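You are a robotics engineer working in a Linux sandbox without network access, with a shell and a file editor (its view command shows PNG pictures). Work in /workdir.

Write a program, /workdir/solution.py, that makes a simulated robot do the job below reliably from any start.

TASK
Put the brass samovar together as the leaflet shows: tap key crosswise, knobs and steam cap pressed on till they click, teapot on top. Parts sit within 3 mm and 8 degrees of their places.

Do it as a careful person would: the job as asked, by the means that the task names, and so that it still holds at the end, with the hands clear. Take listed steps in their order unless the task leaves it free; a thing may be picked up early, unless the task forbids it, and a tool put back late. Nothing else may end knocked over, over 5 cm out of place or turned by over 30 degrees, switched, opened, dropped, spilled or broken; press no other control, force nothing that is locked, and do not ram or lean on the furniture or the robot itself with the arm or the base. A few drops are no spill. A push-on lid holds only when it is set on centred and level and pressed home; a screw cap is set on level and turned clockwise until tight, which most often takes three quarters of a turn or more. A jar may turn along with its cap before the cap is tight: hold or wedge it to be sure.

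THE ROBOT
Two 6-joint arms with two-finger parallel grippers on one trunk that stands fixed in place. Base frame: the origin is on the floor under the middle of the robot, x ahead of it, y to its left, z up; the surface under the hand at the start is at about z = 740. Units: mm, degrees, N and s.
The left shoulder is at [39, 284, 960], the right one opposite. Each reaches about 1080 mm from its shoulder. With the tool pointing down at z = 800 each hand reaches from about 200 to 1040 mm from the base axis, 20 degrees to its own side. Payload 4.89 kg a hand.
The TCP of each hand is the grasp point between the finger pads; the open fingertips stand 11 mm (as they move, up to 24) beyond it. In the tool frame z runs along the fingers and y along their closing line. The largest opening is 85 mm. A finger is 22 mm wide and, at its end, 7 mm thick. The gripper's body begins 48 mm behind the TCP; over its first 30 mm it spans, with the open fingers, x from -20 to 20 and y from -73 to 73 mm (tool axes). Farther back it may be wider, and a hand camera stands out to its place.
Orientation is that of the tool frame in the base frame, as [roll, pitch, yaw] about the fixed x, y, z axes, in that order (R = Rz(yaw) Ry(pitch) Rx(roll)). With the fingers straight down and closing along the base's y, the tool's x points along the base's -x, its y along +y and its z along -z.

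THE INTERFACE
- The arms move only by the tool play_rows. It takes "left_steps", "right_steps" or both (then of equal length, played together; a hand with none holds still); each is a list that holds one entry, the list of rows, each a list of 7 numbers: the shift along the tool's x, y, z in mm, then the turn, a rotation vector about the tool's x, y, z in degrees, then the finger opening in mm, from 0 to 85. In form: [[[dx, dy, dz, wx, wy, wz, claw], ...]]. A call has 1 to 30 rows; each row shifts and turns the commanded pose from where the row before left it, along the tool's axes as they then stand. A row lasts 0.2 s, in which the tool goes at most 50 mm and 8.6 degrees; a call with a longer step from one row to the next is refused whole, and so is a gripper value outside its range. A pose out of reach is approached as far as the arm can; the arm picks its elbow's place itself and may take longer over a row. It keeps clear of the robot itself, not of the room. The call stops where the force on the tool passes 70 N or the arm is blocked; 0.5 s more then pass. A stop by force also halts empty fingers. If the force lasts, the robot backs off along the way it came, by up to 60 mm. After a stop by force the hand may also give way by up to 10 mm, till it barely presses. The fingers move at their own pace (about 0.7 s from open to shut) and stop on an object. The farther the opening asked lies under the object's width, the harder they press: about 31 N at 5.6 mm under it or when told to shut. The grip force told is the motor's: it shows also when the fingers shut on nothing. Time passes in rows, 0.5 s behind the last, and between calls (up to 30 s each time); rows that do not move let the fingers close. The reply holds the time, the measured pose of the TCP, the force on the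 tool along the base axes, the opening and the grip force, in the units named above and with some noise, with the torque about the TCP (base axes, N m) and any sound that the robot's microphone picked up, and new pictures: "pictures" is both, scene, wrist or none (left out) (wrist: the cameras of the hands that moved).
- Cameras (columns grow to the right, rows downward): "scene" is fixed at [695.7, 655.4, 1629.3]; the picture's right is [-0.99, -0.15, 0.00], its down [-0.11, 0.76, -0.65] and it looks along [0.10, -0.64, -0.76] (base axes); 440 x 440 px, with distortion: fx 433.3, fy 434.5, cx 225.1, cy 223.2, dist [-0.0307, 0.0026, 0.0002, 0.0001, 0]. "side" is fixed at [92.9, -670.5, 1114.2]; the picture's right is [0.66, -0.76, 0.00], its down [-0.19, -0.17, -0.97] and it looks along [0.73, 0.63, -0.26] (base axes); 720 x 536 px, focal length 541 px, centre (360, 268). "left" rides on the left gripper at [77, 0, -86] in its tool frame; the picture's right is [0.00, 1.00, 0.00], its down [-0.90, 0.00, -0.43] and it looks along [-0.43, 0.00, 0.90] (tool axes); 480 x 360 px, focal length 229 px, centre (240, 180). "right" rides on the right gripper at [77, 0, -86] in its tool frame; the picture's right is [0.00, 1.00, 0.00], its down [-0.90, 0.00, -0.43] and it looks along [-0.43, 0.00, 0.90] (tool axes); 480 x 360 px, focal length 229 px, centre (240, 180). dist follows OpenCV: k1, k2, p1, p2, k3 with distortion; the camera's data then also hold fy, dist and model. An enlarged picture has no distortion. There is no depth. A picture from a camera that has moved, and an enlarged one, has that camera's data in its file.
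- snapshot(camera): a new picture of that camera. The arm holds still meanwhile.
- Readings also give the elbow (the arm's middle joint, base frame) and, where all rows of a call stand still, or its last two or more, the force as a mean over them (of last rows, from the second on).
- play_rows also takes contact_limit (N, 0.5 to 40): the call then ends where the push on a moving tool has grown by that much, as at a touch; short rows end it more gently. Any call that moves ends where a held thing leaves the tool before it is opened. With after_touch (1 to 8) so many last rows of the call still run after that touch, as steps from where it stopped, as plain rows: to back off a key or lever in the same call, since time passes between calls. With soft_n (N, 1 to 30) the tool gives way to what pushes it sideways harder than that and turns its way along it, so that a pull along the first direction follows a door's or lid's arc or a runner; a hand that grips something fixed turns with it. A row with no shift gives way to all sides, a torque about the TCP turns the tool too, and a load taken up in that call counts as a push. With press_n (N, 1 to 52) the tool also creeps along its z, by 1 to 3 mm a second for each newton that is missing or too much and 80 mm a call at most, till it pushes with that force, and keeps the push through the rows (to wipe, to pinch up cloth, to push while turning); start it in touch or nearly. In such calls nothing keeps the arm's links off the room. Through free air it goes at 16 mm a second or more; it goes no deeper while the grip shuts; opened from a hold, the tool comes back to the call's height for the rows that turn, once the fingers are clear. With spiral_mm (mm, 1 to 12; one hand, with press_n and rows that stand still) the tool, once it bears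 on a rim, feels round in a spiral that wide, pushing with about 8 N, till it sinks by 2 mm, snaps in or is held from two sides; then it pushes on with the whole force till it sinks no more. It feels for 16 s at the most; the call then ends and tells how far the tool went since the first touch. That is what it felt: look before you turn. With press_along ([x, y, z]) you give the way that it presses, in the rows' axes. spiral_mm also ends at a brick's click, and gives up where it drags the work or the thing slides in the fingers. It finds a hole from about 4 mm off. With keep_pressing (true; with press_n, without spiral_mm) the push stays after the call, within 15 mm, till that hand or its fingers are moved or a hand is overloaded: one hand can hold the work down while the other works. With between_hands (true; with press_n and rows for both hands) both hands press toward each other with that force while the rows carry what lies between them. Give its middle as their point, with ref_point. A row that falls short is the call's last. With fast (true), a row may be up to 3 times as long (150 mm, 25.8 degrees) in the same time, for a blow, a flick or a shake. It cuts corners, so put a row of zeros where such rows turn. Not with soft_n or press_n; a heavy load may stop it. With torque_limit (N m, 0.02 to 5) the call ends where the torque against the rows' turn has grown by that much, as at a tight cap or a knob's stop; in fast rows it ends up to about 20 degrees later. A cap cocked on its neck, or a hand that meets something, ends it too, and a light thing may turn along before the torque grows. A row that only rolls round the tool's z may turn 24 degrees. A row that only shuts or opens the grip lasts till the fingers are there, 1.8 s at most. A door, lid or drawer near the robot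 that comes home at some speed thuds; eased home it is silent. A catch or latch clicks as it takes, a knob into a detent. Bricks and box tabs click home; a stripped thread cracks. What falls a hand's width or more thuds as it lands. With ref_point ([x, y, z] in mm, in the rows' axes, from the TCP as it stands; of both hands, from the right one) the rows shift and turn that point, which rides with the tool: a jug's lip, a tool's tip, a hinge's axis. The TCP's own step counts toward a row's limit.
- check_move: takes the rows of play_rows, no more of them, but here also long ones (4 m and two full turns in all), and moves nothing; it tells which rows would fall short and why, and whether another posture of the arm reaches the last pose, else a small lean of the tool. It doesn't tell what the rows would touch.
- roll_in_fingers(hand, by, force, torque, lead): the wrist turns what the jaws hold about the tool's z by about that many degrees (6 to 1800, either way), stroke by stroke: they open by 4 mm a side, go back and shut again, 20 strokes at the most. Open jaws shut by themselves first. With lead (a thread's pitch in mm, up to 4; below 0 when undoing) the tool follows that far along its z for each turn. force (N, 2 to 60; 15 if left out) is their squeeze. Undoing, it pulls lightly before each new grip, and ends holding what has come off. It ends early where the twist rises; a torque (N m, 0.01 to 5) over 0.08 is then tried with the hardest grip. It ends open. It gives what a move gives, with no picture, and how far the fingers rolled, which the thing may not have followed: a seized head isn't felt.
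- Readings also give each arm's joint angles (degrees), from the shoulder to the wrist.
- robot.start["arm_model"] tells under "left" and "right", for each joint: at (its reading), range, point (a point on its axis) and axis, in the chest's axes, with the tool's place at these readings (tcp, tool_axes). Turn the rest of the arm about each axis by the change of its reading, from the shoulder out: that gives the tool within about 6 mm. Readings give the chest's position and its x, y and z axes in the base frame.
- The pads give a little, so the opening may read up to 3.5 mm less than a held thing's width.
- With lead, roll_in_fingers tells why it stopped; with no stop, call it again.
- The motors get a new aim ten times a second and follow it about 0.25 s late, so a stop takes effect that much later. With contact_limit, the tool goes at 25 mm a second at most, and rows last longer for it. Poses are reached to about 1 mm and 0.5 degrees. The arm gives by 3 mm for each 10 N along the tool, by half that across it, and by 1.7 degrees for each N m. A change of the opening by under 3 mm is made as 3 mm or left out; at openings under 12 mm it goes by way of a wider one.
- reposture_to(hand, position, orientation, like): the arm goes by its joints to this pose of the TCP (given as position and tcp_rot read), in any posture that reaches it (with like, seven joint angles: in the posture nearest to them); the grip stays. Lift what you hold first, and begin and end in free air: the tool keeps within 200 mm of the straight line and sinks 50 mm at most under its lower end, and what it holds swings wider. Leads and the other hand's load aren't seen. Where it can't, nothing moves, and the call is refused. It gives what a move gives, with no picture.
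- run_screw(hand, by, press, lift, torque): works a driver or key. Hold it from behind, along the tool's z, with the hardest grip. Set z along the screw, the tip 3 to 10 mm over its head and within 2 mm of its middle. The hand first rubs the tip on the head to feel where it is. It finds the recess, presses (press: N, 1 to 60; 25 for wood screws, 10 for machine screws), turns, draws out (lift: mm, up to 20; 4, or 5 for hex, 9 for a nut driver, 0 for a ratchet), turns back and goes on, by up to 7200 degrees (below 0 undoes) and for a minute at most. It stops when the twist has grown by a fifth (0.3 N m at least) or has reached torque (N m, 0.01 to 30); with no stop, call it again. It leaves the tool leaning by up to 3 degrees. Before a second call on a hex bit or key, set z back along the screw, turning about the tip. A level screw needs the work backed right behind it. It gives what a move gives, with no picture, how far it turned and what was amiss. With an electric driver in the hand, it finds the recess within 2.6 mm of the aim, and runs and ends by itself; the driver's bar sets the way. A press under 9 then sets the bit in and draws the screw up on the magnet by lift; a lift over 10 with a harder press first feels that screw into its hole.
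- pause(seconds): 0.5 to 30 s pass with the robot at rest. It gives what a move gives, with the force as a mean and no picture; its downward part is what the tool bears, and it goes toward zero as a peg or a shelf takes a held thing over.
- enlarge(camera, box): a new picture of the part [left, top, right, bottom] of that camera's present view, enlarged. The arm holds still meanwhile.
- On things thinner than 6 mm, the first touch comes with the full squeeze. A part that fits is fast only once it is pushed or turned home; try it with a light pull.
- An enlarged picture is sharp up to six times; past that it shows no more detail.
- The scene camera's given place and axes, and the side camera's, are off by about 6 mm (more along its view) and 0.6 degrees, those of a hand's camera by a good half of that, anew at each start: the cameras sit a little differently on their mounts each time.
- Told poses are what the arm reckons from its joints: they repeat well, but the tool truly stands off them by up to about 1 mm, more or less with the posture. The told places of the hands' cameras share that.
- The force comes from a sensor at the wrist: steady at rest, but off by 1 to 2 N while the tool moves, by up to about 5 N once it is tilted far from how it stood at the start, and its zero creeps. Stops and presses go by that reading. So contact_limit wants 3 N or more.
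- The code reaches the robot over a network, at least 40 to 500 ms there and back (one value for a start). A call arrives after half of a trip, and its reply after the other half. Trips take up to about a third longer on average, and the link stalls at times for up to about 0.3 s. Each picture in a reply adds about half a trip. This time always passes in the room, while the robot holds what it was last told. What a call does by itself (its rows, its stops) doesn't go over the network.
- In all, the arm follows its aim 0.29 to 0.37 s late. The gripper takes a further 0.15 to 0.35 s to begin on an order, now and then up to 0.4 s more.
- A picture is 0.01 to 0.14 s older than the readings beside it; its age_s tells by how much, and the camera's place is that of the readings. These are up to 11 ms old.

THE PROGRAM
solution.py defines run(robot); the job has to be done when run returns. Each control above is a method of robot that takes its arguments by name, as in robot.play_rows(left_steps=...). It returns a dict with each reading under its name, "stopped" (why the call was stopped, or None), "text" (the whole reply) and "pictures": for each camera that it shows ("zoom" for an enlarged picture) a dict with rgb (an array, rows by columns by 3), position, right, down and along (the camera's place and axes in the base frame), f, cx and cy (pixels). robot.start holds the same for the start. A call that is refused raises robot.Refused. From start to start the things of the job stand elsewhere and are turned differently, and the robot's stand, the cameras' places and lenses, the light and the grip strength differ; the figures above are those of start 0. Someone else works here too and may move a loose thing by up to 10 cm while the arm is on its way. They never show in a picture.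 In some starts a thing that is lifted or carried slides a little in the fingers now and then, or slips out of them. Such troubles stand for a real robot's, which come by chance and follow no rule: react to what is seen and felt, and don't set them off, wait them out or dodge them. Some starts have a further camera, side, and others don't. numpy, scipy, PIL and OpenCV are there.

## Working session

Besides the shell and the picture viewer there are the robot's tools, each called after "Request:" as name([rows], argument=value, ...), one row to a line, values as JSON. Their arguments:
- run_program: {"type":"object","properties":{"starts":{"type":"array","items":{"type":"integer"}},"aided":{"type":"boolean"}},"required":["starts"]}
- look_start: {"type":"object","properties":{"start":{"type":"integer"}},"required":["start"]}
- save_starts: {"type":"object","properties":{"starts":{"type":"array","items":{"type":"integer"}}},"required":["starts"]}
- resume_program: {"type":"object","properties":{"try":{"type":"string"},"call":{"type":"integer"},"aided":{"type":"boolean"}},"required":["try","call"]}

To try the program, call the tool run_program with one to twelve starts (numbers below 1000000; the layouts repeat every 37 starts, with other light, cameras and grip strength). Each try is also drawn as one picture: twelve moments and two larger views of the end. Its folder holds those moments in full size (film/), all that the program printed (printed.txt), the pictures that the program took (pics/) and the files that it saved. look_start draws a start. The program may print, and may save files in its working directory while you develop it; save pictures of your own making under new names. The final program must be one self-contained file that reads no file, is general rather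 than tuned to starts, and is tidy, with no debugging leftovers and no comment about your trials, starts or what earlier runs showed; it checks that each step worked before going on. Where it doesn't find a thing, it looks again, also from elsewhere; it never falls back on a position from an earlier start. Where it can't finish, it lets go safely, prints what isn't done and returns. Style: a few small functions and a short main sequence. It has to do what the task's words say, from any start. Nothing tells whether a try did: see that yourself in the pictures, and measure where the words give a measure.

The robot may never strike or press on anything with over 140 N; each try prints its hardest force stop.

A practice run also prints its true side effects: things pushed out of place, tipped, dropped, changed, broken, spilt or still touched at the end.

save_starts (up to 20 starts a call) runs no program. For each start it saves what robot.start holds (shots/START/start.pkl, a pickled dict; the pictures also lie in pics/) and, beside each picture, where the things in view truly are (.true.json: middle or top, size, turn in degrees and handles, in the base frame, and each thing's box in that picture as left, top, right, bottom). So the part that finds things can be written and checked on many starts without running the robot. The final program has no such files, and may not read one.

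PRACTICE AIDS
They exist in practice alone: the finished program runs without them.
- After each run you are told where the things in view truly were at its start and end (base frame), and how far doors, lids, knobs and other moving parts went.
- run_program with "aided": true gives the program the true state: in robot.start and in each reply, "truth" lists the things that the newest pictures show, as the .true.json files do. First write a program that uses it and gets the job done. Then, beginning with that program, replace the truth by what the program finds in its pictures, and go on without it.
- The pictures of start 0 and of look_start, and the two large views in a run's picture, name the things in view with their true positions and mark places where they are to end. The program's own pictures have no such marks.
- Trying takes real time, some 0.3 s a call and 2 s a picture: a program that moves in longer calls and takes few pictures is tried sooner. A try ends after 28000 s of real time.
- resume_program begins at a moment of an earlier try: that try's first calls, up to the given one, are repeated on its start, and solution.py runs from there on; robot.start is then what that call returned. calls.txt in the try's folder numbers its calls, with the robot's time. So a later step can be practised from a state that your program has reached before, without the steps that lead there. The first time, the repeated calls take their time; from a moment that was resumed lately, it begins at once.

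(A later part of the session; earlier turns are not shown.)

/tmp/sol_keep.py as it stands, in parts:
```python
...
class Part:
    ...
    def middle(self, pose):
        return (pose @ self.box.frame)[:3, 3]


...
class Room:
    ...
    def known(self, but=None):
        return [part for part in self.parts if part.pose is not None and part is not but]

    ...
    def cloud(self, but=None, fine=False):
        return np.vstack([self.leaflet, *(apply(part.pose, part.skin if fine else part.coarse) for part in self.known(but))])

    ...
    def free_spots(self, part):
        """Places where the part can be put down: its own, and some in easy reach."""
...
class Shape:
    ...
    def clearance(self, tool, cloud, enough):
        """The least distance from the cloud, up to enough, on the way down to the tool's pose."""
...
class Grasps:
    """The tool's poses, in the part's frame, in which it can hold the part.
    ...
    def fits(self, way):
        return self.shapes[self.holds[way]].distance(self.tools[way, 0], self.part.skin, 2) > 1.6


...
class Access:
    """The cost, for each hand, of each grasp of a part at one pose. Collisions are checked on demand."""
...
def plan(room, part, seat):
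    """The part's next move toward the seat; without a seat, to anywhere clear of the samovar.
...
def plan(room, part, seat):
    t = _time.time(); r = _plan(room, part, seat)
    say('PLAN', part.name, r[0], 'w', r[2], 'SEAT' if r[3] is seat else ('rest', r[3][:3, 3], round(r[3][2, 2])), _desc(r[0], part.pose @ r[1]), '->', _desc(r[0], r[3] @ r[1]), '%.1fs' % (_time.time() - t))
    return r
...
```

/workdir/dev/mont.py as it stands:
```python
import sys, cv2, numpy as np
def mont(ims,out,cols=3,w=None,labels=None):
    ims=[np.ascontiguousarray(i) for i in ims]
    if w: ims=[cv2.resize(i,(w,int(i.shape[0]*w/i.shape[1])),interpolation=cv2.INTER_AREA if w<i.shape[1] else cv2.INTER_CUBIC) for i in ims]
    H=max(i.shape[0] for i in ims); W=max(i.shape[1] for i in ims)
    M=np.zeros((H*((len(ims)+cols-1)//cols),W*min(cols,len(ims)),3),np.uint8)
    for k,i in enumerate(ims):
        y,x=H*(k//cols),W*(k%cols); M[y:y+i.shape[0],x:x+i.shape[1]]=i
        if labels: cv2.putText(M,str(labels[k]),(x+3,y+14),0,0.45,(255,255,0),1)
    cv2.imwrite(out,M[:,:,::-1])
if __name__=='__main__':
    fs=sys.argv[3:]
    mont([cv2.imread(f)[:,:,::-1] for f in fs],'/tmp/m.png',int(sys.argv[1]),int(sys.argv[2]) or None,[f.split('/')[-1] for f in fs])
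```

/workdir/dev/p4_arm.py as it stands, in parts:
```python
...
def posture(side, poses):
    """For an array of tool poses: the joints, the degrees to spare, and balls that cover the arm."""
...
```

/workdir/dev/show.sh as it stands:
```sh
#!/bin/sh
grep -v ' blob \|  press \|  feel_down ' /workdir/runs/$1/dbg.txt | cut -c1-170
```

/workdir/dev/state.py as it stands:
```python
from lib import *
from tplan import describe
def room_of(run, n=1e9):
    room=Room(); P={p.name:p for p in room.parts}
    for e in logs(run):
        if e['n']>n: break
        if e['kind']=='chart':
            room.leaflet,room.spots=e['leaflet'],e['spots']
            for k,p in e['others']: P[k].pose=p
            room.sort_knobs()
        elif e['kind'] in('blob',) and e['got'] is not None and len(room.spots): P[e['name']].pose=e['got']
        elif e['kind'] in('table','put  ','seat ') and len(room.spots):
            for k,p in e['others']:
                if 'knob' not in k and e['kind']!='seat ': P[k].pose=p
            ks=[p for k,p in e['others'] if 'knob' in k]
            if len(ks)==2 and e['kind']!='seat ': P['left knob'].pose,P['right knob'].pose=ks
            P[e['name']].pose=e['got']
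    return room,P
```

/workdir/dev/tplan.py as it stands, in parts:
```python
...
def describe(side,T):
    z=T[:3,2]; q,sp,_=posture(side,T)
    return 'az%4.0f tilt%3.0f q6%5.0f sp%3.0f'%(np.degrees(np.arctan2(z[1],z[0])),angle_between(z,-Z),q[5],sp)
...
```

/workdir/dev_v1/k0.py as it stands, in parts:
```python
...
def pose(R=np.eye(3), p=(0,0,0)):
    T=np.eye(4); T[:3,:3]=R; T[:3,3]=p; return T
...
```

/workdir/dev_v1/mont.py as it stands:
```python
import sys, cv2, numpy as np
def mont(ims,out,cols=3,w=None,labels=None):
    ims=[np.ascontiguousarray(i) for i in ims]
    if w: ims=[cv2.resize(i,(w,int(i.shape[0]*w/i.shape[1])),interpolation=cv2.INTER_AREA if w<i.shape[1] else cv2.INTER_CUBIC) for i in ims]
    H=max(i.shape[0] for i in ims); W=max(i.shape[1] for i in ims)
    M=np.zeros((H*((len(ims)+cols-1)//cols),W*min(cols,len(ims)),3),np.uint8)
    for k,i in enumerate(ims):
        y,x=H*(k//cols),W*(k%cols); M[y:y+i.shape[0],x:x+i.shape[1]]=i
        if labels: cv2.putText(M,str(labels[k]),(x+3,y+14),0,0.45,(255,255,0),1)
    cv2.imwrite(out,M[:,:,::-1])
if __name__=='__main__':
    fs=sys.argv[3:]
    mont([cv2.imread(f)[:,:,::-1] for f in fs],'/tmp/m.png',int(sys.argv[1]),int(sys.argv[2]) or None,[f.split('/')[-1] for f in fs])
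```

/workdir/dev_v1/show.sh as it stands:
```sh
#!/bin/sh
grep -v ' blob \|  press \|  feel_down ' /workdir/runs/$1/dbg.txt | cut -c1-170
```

```bash
cd /workdir/dev && cat > /tmp/t1.py <<'EOF'
import sys; sys.path.insert(0,'/workdir/dev')
from state import *
import lib
for run,name in ('026_start46','tap key'),('026_start37','teapot'):
    room,P=room_of(run); part=P[name]; print(run,name)
    print({p.name:p.middle(p.pose).round() for p in room.known()})
    g=Grasps(part); cloud=room.cloud(part,fine=True)
    a=Access(g,part.pose,cloud)
    out=[]
    for w in np.nonzero(np.isfinite(a.costs.min(-1)).any(0))[0]:
        if not g.fits(w): continue
        T=part.pose@g.tools[w,0]
        out.append((w,g.holds[w],describe('right',T),round(g.shapes[g.holds[w]].clearance(T,a.near,9),1),round(cdist(posture('right',T)[2],cloud[::25]).min()), round(g.costs[w],1), a.costs[:,w].min(-1)))
    for o in out[::max(1,len(out)//20)]: print('  ',o)
    _r=lib.routes
    def routes(*A):
        ok=False
        for p in _r(*A): ok=True; yield p
        print('    no route',A[0],describe(A[0],A[1]),describe(A[0],A[2]))
    lib.routes=routes
    try: print(lib.plan(room,part,part.place)[0])
    except Trouble as e: print(e)
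    lib.routes=_r
    print(room.free_spots(part))
EOF
OMP_NUM_THREADS=1 python /tmp/t1.py 2>&1 | cut -c1-450 | sed 's/np.[a-z]*[0-9]*//g; s/array//g; s/, dtype=float32//' | head -90
```

```text
026_start46 tap key
{'stand': ([820.,  -1., 767.]), 'key block': ([656., 230., 753.]), 'grate': ([820.,  -2., 785.]), 'urn': ([791.,  -1., 865.]), 'tap key': ([ 817., -218.,  747.]), 'lid': ([ 894., -165.,  752.]), 'left knob': ([ 758., -170.,  751.]), 'right knob': ([ 899., -302.,  751.]), 'steam cap': ([680., -93., 748.]), 'crown': ([ 688., -372.,  756.]), 'teapot': ([ 855., -478.,  774.]), 'teapot lid': 
   ((10), 0, 'az -67 tilt 49 q6  -97 sp 24', (0.0), 30, (3.6), ([3.9 , 3.86]))
   ((22), 0, 'az -67 tilt 39 q6  -99 sp 34', (0.0), 57, (3.6), ([3.25, 3.1 ]))
   ((34), 0, 'az -68 tilt 29 q6 -102 sp 44', (0.0), 86, (3.6), ([2.77, 2.45]))
   ((46), 0, 'az -68 tilt 19 q6 -104 sp 51', (0.8), 115, (3.6), ([ inf, 1.94]))
   ((56), 0, 'az -70 tilt  9 q6 -107 sp 52', (0.8), 147, (2.9), ([ inf, 2.02]))
   ((58), 0, 'az -70 tilt  9 q6 -107 sp 52', (0.9), 148, (3.6), ([ inf, 1.59]))
   ((63), 0, 'az 148 tilt  1 q6 -109 sp 52', (0.0), 174, (2.9), ([inf, 1.7]))
   ((66), 0, 'az 148 tilt  1 q6 -109 sp 52', (0.0), 177, (2.9), ([ inf, 1.72]))
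   ((67), 0, 'az 148 tilt  1 q6 -109 sp 52', (0.0), 172, (2.9), ([ inf, 1.68]))
   ((68), 0, 'az 148 tilt  1 q6 -110 sp 51', (0.8), 179, (2.9), ([ inf, 1.75]))
   ((69), 0, 'az 148 tilt  1 q6 -109 sp 52', (0.0), 169, (2.9), ([ inf, 1.66]))
   ((70), 0, 'az 148 tilt  1 q6 -110 sp 51', (1.2), 180, (3.6), ([ inf, 1.47]))
   ((71), 0, 'az 148 tilt  1 q6 -109 sp 52', (0.0), 169, (3.6), ([ inf, 1.41]))
   ((81), 0, 'az 116 tilt 11 q6 -112 sp 51', (0.0), 200, (2.9), ([ inf, 2.11]))
   ((83), 0, 'az 116 tilt 11 q6 -112 sp 51', (0.0), 200, (3.6), ([ inf, 1.64]))
   ((95), 0, 'az 115 tilt 21 q6 -116 sp 49', (0.0), 222, (3.6), ([ inf, 2.01]))
   ((107), 0, 'az 114 tilt 31 q6 -121 sp 47', (0.0), 206, (3.6), ([inf, 2.5]))
   ((119), 0, 'az 114 tilt 41 q6 -127 sp 41', (0.8), 167, (3.6), ([inf, 3.1]))
   ((238), 0, 'az 113 tilt141 q6  126 sp -8', (0.8), 96, (3.6), ([ inf, 4.38]))
   ((250), 0, 'az 112 tilt151 q6  120 sp-11', (0.3), 89, (3.6), ([ inf, 3.74]))
   ((262), 0, 'az 112 tilt161 q6  116 sp-15', (0.0), 89, (3.6), ([inf, 3.1]))
   ((274), 0, 'az 110 tilt171 q6  112 sp-19', (0.0), 95, (3.6), ([inf, 2.5]))
   ((286), 0, 'az -32 tilt179 q6  108 sp-38', (0.0), 103, (3.6), ([ inf, 2.01]))
   ((296), 0, 'az -64 tilt169 q6  105 sp-36', (0.0), 106, (2.9), ([ inf, 2.11]))
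   ((298), 0, 'az -64 tilt169 q6  105 sp-36', (0.0), 107, (3.6), ([ inf, 1.64]))
   ((303), 0, 'az -65 tilt159 q6  103 sp-33', (0.0), 111, (2.9), ([inf, 1.7]))
   ((306), 0, 'az -65 tilt159 q6  103 sp-33', (0.0), 111, (2.9), ([ inf, 1.68]))
   ((307), 0, 'az -65 tilt159 q6  103 sp-33', (0.0), 111, (2.9), ([ inf, 1.72]))
   ((308), 0, 'az -65 tilt159 q6  103 sp-33', (0.0), 112, (2.9), ([ inf, 1.66]))
   ((309), 0, 'az -65 tilt159 q6  104 sp-33', (0.8), 110, (2.9), ([ inf, 1.75]))
   ((310), 0, 'az -65 tilt159 q6  102 sp-34', (0.0), 112, (3.6), ([ inf, 1.41]))
   ((311), 0, 'az -65 tilt159 q6  104 sp-33', (0.8), 111, (3.6), ([ inf, 1.47]))
   ((321), 0, 'az -66 tilt149 q6  101 sp-32', (0.2), 118, (2.9), ([ inf, 2.02]))
   ((323), 0, 'az -66 tilt149 q6  101 sp-32', (0.8), 119, (3.6), ([ inf, 1.59]))
   ((335), 0, 'az -66 tilt139 q6   99 sp-30', (0.3), 129, (3.6), ([ inf, 1.94]))
   ((347), 0, 'az -66 tilt129 q6   97 sp-29', (0.1), 107, (3.6), ([2.77, 2.45]))
   ((359), 0, 'az -66 tilt119 q6   95 sp-28', (0.0), 82, (3.6), ([3.16, 3.1 ]))
   ((371), 0, 'az -66 tilt109 q6   93 sp-27', (0.0), 64, (3.6), ([3.73, 3.86]))
no hand can bring the tap key to its place
[([ 780., -280.,  740.]), ([ 660., -240.,  740.]), ([ 660., -180.,  740.]), ([800., 260., 740.]), ([760., 340., 740.]), ([ 660., -220.,  740.]), ([800., 280., 740.])]
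026_start37 teapot
{'stand': ([871., -51., 767.]), 'key block': ([706., 180., 753.]), 'grate': ([872., -51., 785.]), 'urn': ([843., -51., 865.]), 'tap key': ([781., -52., 849.]), 'lid': ([871., -49., 918.]), 'left knob': ([871.,  -2., 931.]), 'right knob': ([871., -98., 932.]), 'steam cap': ([919., -49., 929.]), 'crown': ([871., -50., 951.]), 'teapot': ([ 844., -272.,  775.]), 'teapot lid': ([735., 313., 7
   ((260), 0, 'az -79 tilt 34 q6  132 sp 39', (0.0), 47, (2.9), ([ inf, 6.55]))
   ((284), 0, 'az -96 tilt 30 q6  118 sp 38', (0.0), 49, (2.9), ([ inf, 2.03]))
   ((308), 0, 'az-115 tilt 32 q6  104 sp 17', (0.0), 56, (2.9), ([ inf, 5.96]))
   ((694), 0, 'az -88 tilt 43 q6  139 sp 32', (0.0), 16, (3.6), ([ inf, 7.01]))
   ((714), 0, 'az -98 tilt 40 q6  123 sp 29', (0.0), 23, (2.9), ([inf, 2.6]))
   ((728), 0, 'az-103 tilt 41 q6  116 sp 20', (0.0), 20, (2.9), ([ inf, 3.51]))
   ((1123), 0, 'az -95 tilt 51 q6  148 sp 25', (0.0), 9, (2.9), ([ inf, 7.64]))
   ((1127), 0, 'az -95 tilt 51 q6  148 sp 25', (0.0), 11, (3.6), ([inf, 7.6]))
   ((1136), 0, 'az -97 tilt 51 q6  140 sp 18', (0.0), 9, (2.9), ([ inf, 5.83]))
   ((1143), 0, 'az -99 tilt 50 q6  130 sp 15', (0.0), 12, (2.9), ([ inf, 3.85]))
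   ((1149), 0, 'az -99 tilt 50 q6  130 sp 17', (0.0), 16, (2.9), ([ inf, 3.64]))
   ((1770), 0, 'az -95 tilt 51 q6  -32 sp 25', (0.0), 9, (2.9), ([ inf, 7.64]))
   ((1774), 0, 'az -95 tilt 51 q6  -32 sp 26', (0.0), 11, (3.6), ([inf, 7.6]))
   ((1783), 0, 'az -97 tilt 51 q6  -41 sp 19', (0.0), 11, (2.9), ([ inf, 5.74]))
   ((1787), 0, 'az -97 tilt 51 q6  -40 sp 17', (0.0), 8, (3.6), ([ inf, 5.88]))
   ((1796), 0, 'az -99 tilt 50 q6  -50 sp 17', (0.0), 16, (2.9), ([ inf, 3.64]))
   ((2203), 0, 'az -88 tilt 43 q6  -41 sp 32', (0.0), 16, (2.9), ([inf,  7.]))
   ((2217), 0, 'az -93 tilt 41 q6  -49 sp 34', (0.0), 21, (2.9), ([ inf, 4.78]))
   ((2231), 0, 'az -98 tilt 40 q6  -57 sp 28', (0.0), 23, (3.6), ([ inf, 2.64]))
   ((2637), 0, 'az -79 tilt 34 q6  -48 sp 39', (0.0), 47, (2.9), ([ inf, 6.55]))
   ((2661), 0, 'az -96 tilt 30 q6  -62 sp 38', (0.0), 49, (2.9), ([ inf, 2.03]))
   ((2685), 0, 'az-115 tilt 32 q6  -76 sp 17', (0.0), 56, (2.9), ([ inf, 5.96]))
no hand can bring the teapot to its place
[([ 820., -340.,  740.]), ([ 700., -280.,  740.]), ([ 680., -280.,  740.]), ([900., 240., 740.]), ([ 760., -320.,  740.])]
```

```bash
cd /workdir/dev && ./show.sh 026_start4 | grep -E 'PLAN|SLIP' | tail -5; ./show.sh 026_start49 | sed -n '/PLAN steam cap.*SEAT/,$p' | head -24;  grep -m14 '  press ' ../runs/026_start49/dbg.txt | tail -3; sed -n '/PLAN steam cap.*SEAT/,$p' ../runs/026_start49/dbg.txt | grep '  press \|feel' | head -14 | cut -c1-120; for r in ../runs/0[12]*_start*/dbg.txt; do grep -A12 -E 'SLIP|left the tool' $r | grep -E 'SLIP|left the tool|blob.*\(' | head -2 | sed "s|^|$(echo $r | cut -d/ -f3)|" | cut -c1-130; done; python -c "import mujoco" 
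```

```text
  219 #100 PLAN left knob left w 21.8 SEAT az-97 tilt40 q6 78 sp35 -> az-50 tilt50 q6 -39 sp38 0.5s
  265 #119 PLAN right knob left w 21.8 ('rest', array([659.8, 235.5, 750.9]), 0) az54 tilt30 q6 84 sp41 -> az-90 tilt30 q6 -96 sp44 7.5s
  304 #131 PLAN right knob right w 21.8 SEAT az90 tilt30 q6 124 sp47 -> az50 tilt60 q6 -20 sp45 0.3s
  354 #151 PLAN steam cap left w 16.9 ('rest', array([780. , 340.2, 740. ]), 1) az4 tilt60 q6 -153 sp20 -> az40 tilt30 q6 39 sp51 14.0s
  389 #160     SLIP at [680.9 128.3 891. ]  in row 14 (left hand): the he ['heard: thud']
  400 #154 PLAN steam cap right w 16.9 SEAT az-40 tilt20 q6 51 sp57 -> az20 tilt20 q6 -2 sp26 0.4s
  403 #156   look table steam cap sup 0.64 0.64 0.64 d [-0.9 -0.1 -0.2] [-0. -0.  0.] at [ 739.1 -200.   739.8] 
  412 #158     lower z 770.8 to go [ 0.3 -0.2  0. ] F [ 1.7 -0.2 -0.7] gap 30.4  
  423 #162   look hand  steam cap sup 0.72 0.72 0.72 d [-0.3  0.3  0.5] [ 0.1  0.2 -0.2] at [920.1  -2.1 943.4] 
  423 #163   look seat  lid sup 0.72 0.72 0.72 d [-0.9 -0.6 -0.6] [0.  0.  0.1] at [870.8  -1.4 904.2] 
  430 #165     lower z 946.8 to go [-0.4  1.  -9.5] F [0.3 0.1 1.6] gap 16.8 touch 
  448 #177   look put   steam cap sup 0.81 0.83 0.83 d [-0.1  0.   1.5] [-0.  -0.2  0. ] at [918.7  -1.7 916.1] 
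  448 #177 DO press_home
  448 #177 TROUBLE in press_home : no fingertip can get at the steam cap
  448 #177 TROUBLE in move : no fingertip can get at the steam cap
  448 #177 PLAN steam cap right w 16.9 SEAT az20 tilt20 q6 -2 sp26 -> az20 tilt20 q6 -2 sp26 7.6s
  459 #179   look put   steam cap sup 0.82 0.82 0.82 d [-0.3 -0.1 -0.3] [ 0.  -0.2  0. ] at [918.4  -1.8 916.2] 
  467 #181     lower z 949.1 to go [-0.1 -0.4 -0.2] F [0.1 0.4 0.4] gap 30.8  
  476 #185   look hand  steam cap sup 0.75 0.75 0.75 d [-0.3 -0.4  0.8] [-0.1  0.3 -0.1] at [918.8  -1.7 942.9] 
  476 #186   look seat  lid sup 0.73 0.73 0.73 d [ 0.1 -0.3 -0.6] [0.  0.  0.3] at [870.9  -1.7 904.2] 
  483 #188     lower z 949.4 to go [ 0.  -0.4 -9.6] F [0.5 0.6 1.4] gap 16.8 touch 
  499 #199   look put   steam cap sup 0.82 0.83 0.83 d [-0.6  0.2  1.4] [ 0.  -0.2  0. ] at [918.4  -1.6 916. ] 
  499 #199 DO press_home
  499 #199 TROUBLE in press_home : no fingertip can get at the steam cap
  499 #199 TROUBLE in move : no fingertip can get at the steam cap
  499 #199 PLAN steam cap right w 16.9 SEAT az20 tilt20 q6 -2 sp26 -> az20 tilt20 q6 -2 sp26 7.8s
  510 #201   look put   steam cap sup 0.83 0.83 0.83 d [-0.  -0.2 -0.2] [ 0.1 -0.2  0. ] at [918.3  -1.8 916.3] 
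  518 #203     lower z 949.8 to go [ 0.1 -0.1 -0.3] F [0.4 0.4 0.5] gap 30.8  
  527 #207   look hand  steam cap sup 0.73 0.73 0.73 d [-0.2 -0.   0.8] [-0.   0.2  0. ] at [918.9  -1.  942.6] 
  436 #169     press z 946.5 to go [ 0.3 -0.1 -8.5] F [-0.  -0.1 13.4] gap 16.8  
  438 #170     press z 946.4 to go [  0.   -0.5 -10.6] F [-0.1 -0.2 15.7] gap 16.8  
  439 #171     press z 945.2 to go [  0.4  -0.4 -11.6] F [ 0.7  0.6 17.1] gap 16.8  
  432 #166     press z 946.7 to go [ 0.   0.  -2.1] F [0.3 0.1 3.8] gap 16.8  
  433 #167     press z 946.7 to go [ 0.1  0.  -4.3] F [0.3 0.  6.8] gap 16.8  
  435 #168     press z 946.6 to go [ 0.3  0.  -6.4] F [ 0.2 -0.1 10.8] gap 16.8  
  436 #169     press z 946.5 to go [ 0.3 -0.1 -8.5] F [-0.  -0.1 13.4] gap 16.8  
  438 #170     press z 946.4 to go [  0.   -0.5 -10.6] F [-0.1 -0.2 15.7] gap 16.8  
  439 #171     press z 945.2 to go [  0.4  -0.4 -11.6] F [ 0.7  0.6 17.1] gap 16.8  
  441 #172     press z 944.1 to go [  0.   -0.7 -12.7] F [ 0.2 -0.  18.7] gap 16.8  
  442 #173     press z 942.1 to go [  0.2  -0.6 -12.9] F [ 0.4  0.5 19.2] gap 16.8  
  444 #174     press z 942.3 to go [ 0.2 -0.7 -2.8] F [0.4 0.2 5.5] gap 16.8  
  485 #189     press z 949.3 to go [ 0.1  0.  -2.1] F [0.3 0.3 3.7] gap 16.8  
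  486 #190     press z 949.2 to go [ 0.1 -0.1 -4.2] F [0.  0.2 6.4] gap 16.8  
  488 #191     press z 949.0 to go [-0.1 -0.3 -6.2] F [-0.5 -0.2 10.3] gap 16.8  
  489 #192     press z 948.9 to go [ 0.1 -0.1 -8.3] F [ 0.6  0.5 13.2] gap 16.8  
  491 #193     press z 949.0 to go [  0.1  -0.3 -10.6] F [-0.2 -0.2 16.1] gap 16.8  
013_start2  469 #293     move z 805.3 to go [  0.3 -96.7 -19.3] F [0.3 0.2 1. ] gap 0.0 STOP stopped in row 12 (right hand): the h
013_start2  475 #298   blob [ 665.2 -184.3] ('steam cap', '[ 668.2 -182.5  748.4]', 'tilt 90 yaw 117') 0.74 0.59 0.73 0.37
013_start4   90 #67     move z 1007.4 to go [ -13.5 -128.   -26.1] F [-0.3  0.1 -0.7] gap 20.4 STOP stopped in row 7 (left hand): 
013_start4   95 #85 TROUBLE in move : the left arm stopped in row 7 (left hand): the held thing left the tool; the commanded pose 
022_start6  391 #172     SLIP at [ 750.7 -124.9  920.1]  in row 17 (right hand): the h ['heard: thud']
022_start6  400 #178   blob [ 714.6 -114.6] ('right knob', '[ 713.  -115.7  750.9]', 'tilt 90 yaw 159') 0.54 0.79 0.80 0.43 0.29 0
026_start37  581 #213     SLIP at [ 866.3 -256.6  933.6]  in row 12 (right hand): the h []
026_start37  592 #219   blob [ 860.9 -269.4] ('teapot', '[ 844.4 -271.5  775.3]', 'tilt 59 yaw 16') 0.63 0.64 0.32 0.38 0.44 0.36 
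026_start4  389 #160     SLIP at [680.9 128.3 891. ]  in row 14 (left hand): the he ['heard: thud']
026_start46  102 #63     SLIP at [ 770.8 -215.6  810.1]  in row 17 (right hand): the h []
026_start46  112 #69   blob [ 816.1 -199.9] ('tap key', '[ 816.7 -218.2  747.4]', 'tilt 101 yaw 23') 0.72 0.73 0.42 0.38
026_start48   98 #54     SLIP at [919.7  61.8 831.1]  in row 8 (left hand): the hel []
026_start48  108 #60   blob [958.6  61.7] ('grate', '[964.3  60.6 754.8]', 'tilt 0 yaw -90') 0.74 0.28 0.28 0.27 0.24 0.21 0.18
```

View /workdir/runs/026_start4/film.png

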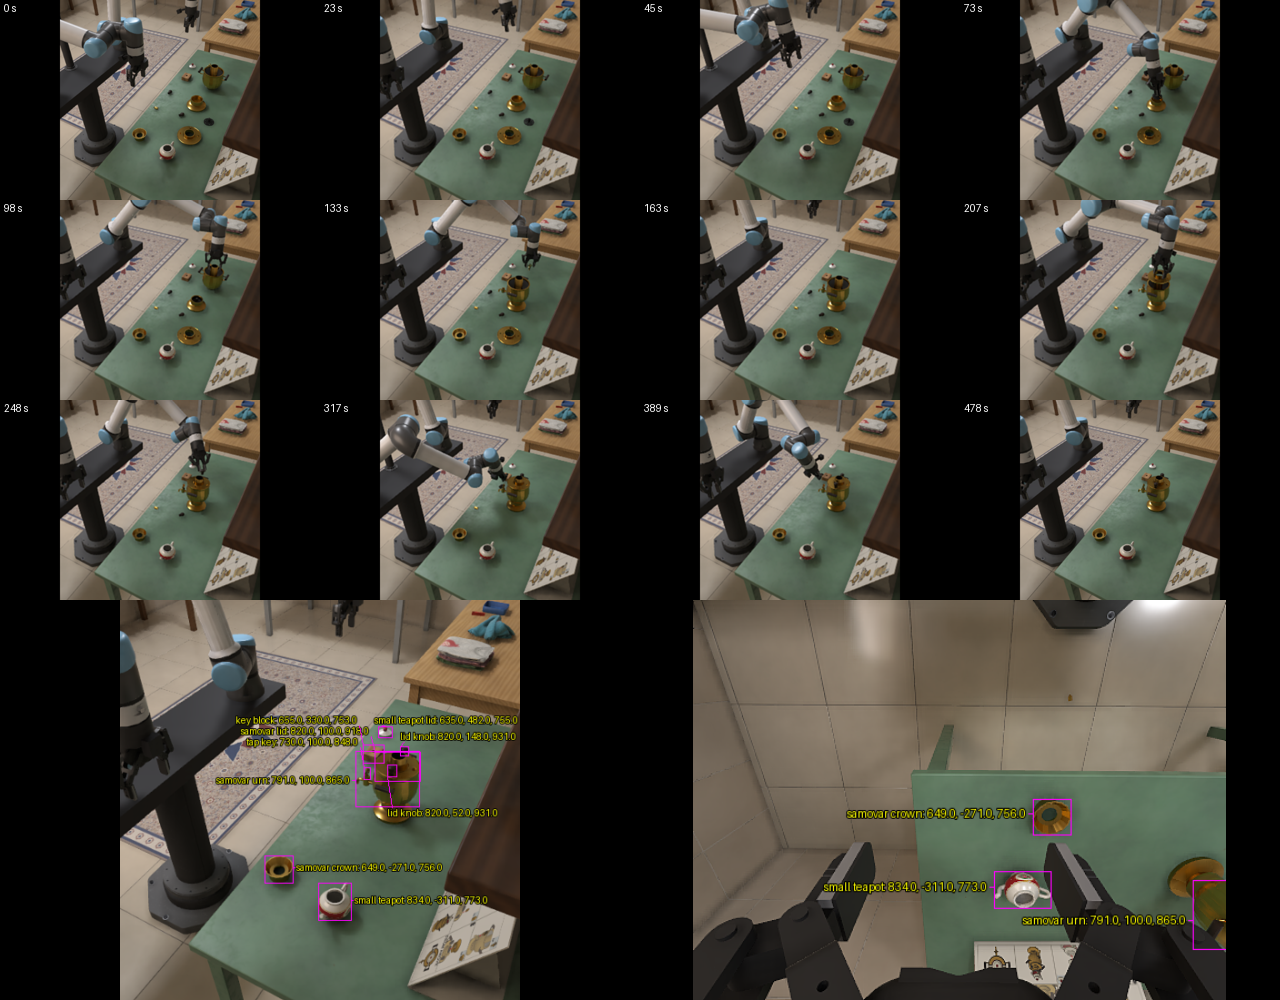

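```bash
cd /workdir/dev && sed -n '/#145 /,/#175 /p' ../runs/026_start40/dbg.txt | cut -c1-150 | head -30; cd ../runs/026_start40;  python ../../dev/mont.py 4 400 $(ls f1[45]*.jpg | tail -4)
```

```text
(no output)
```

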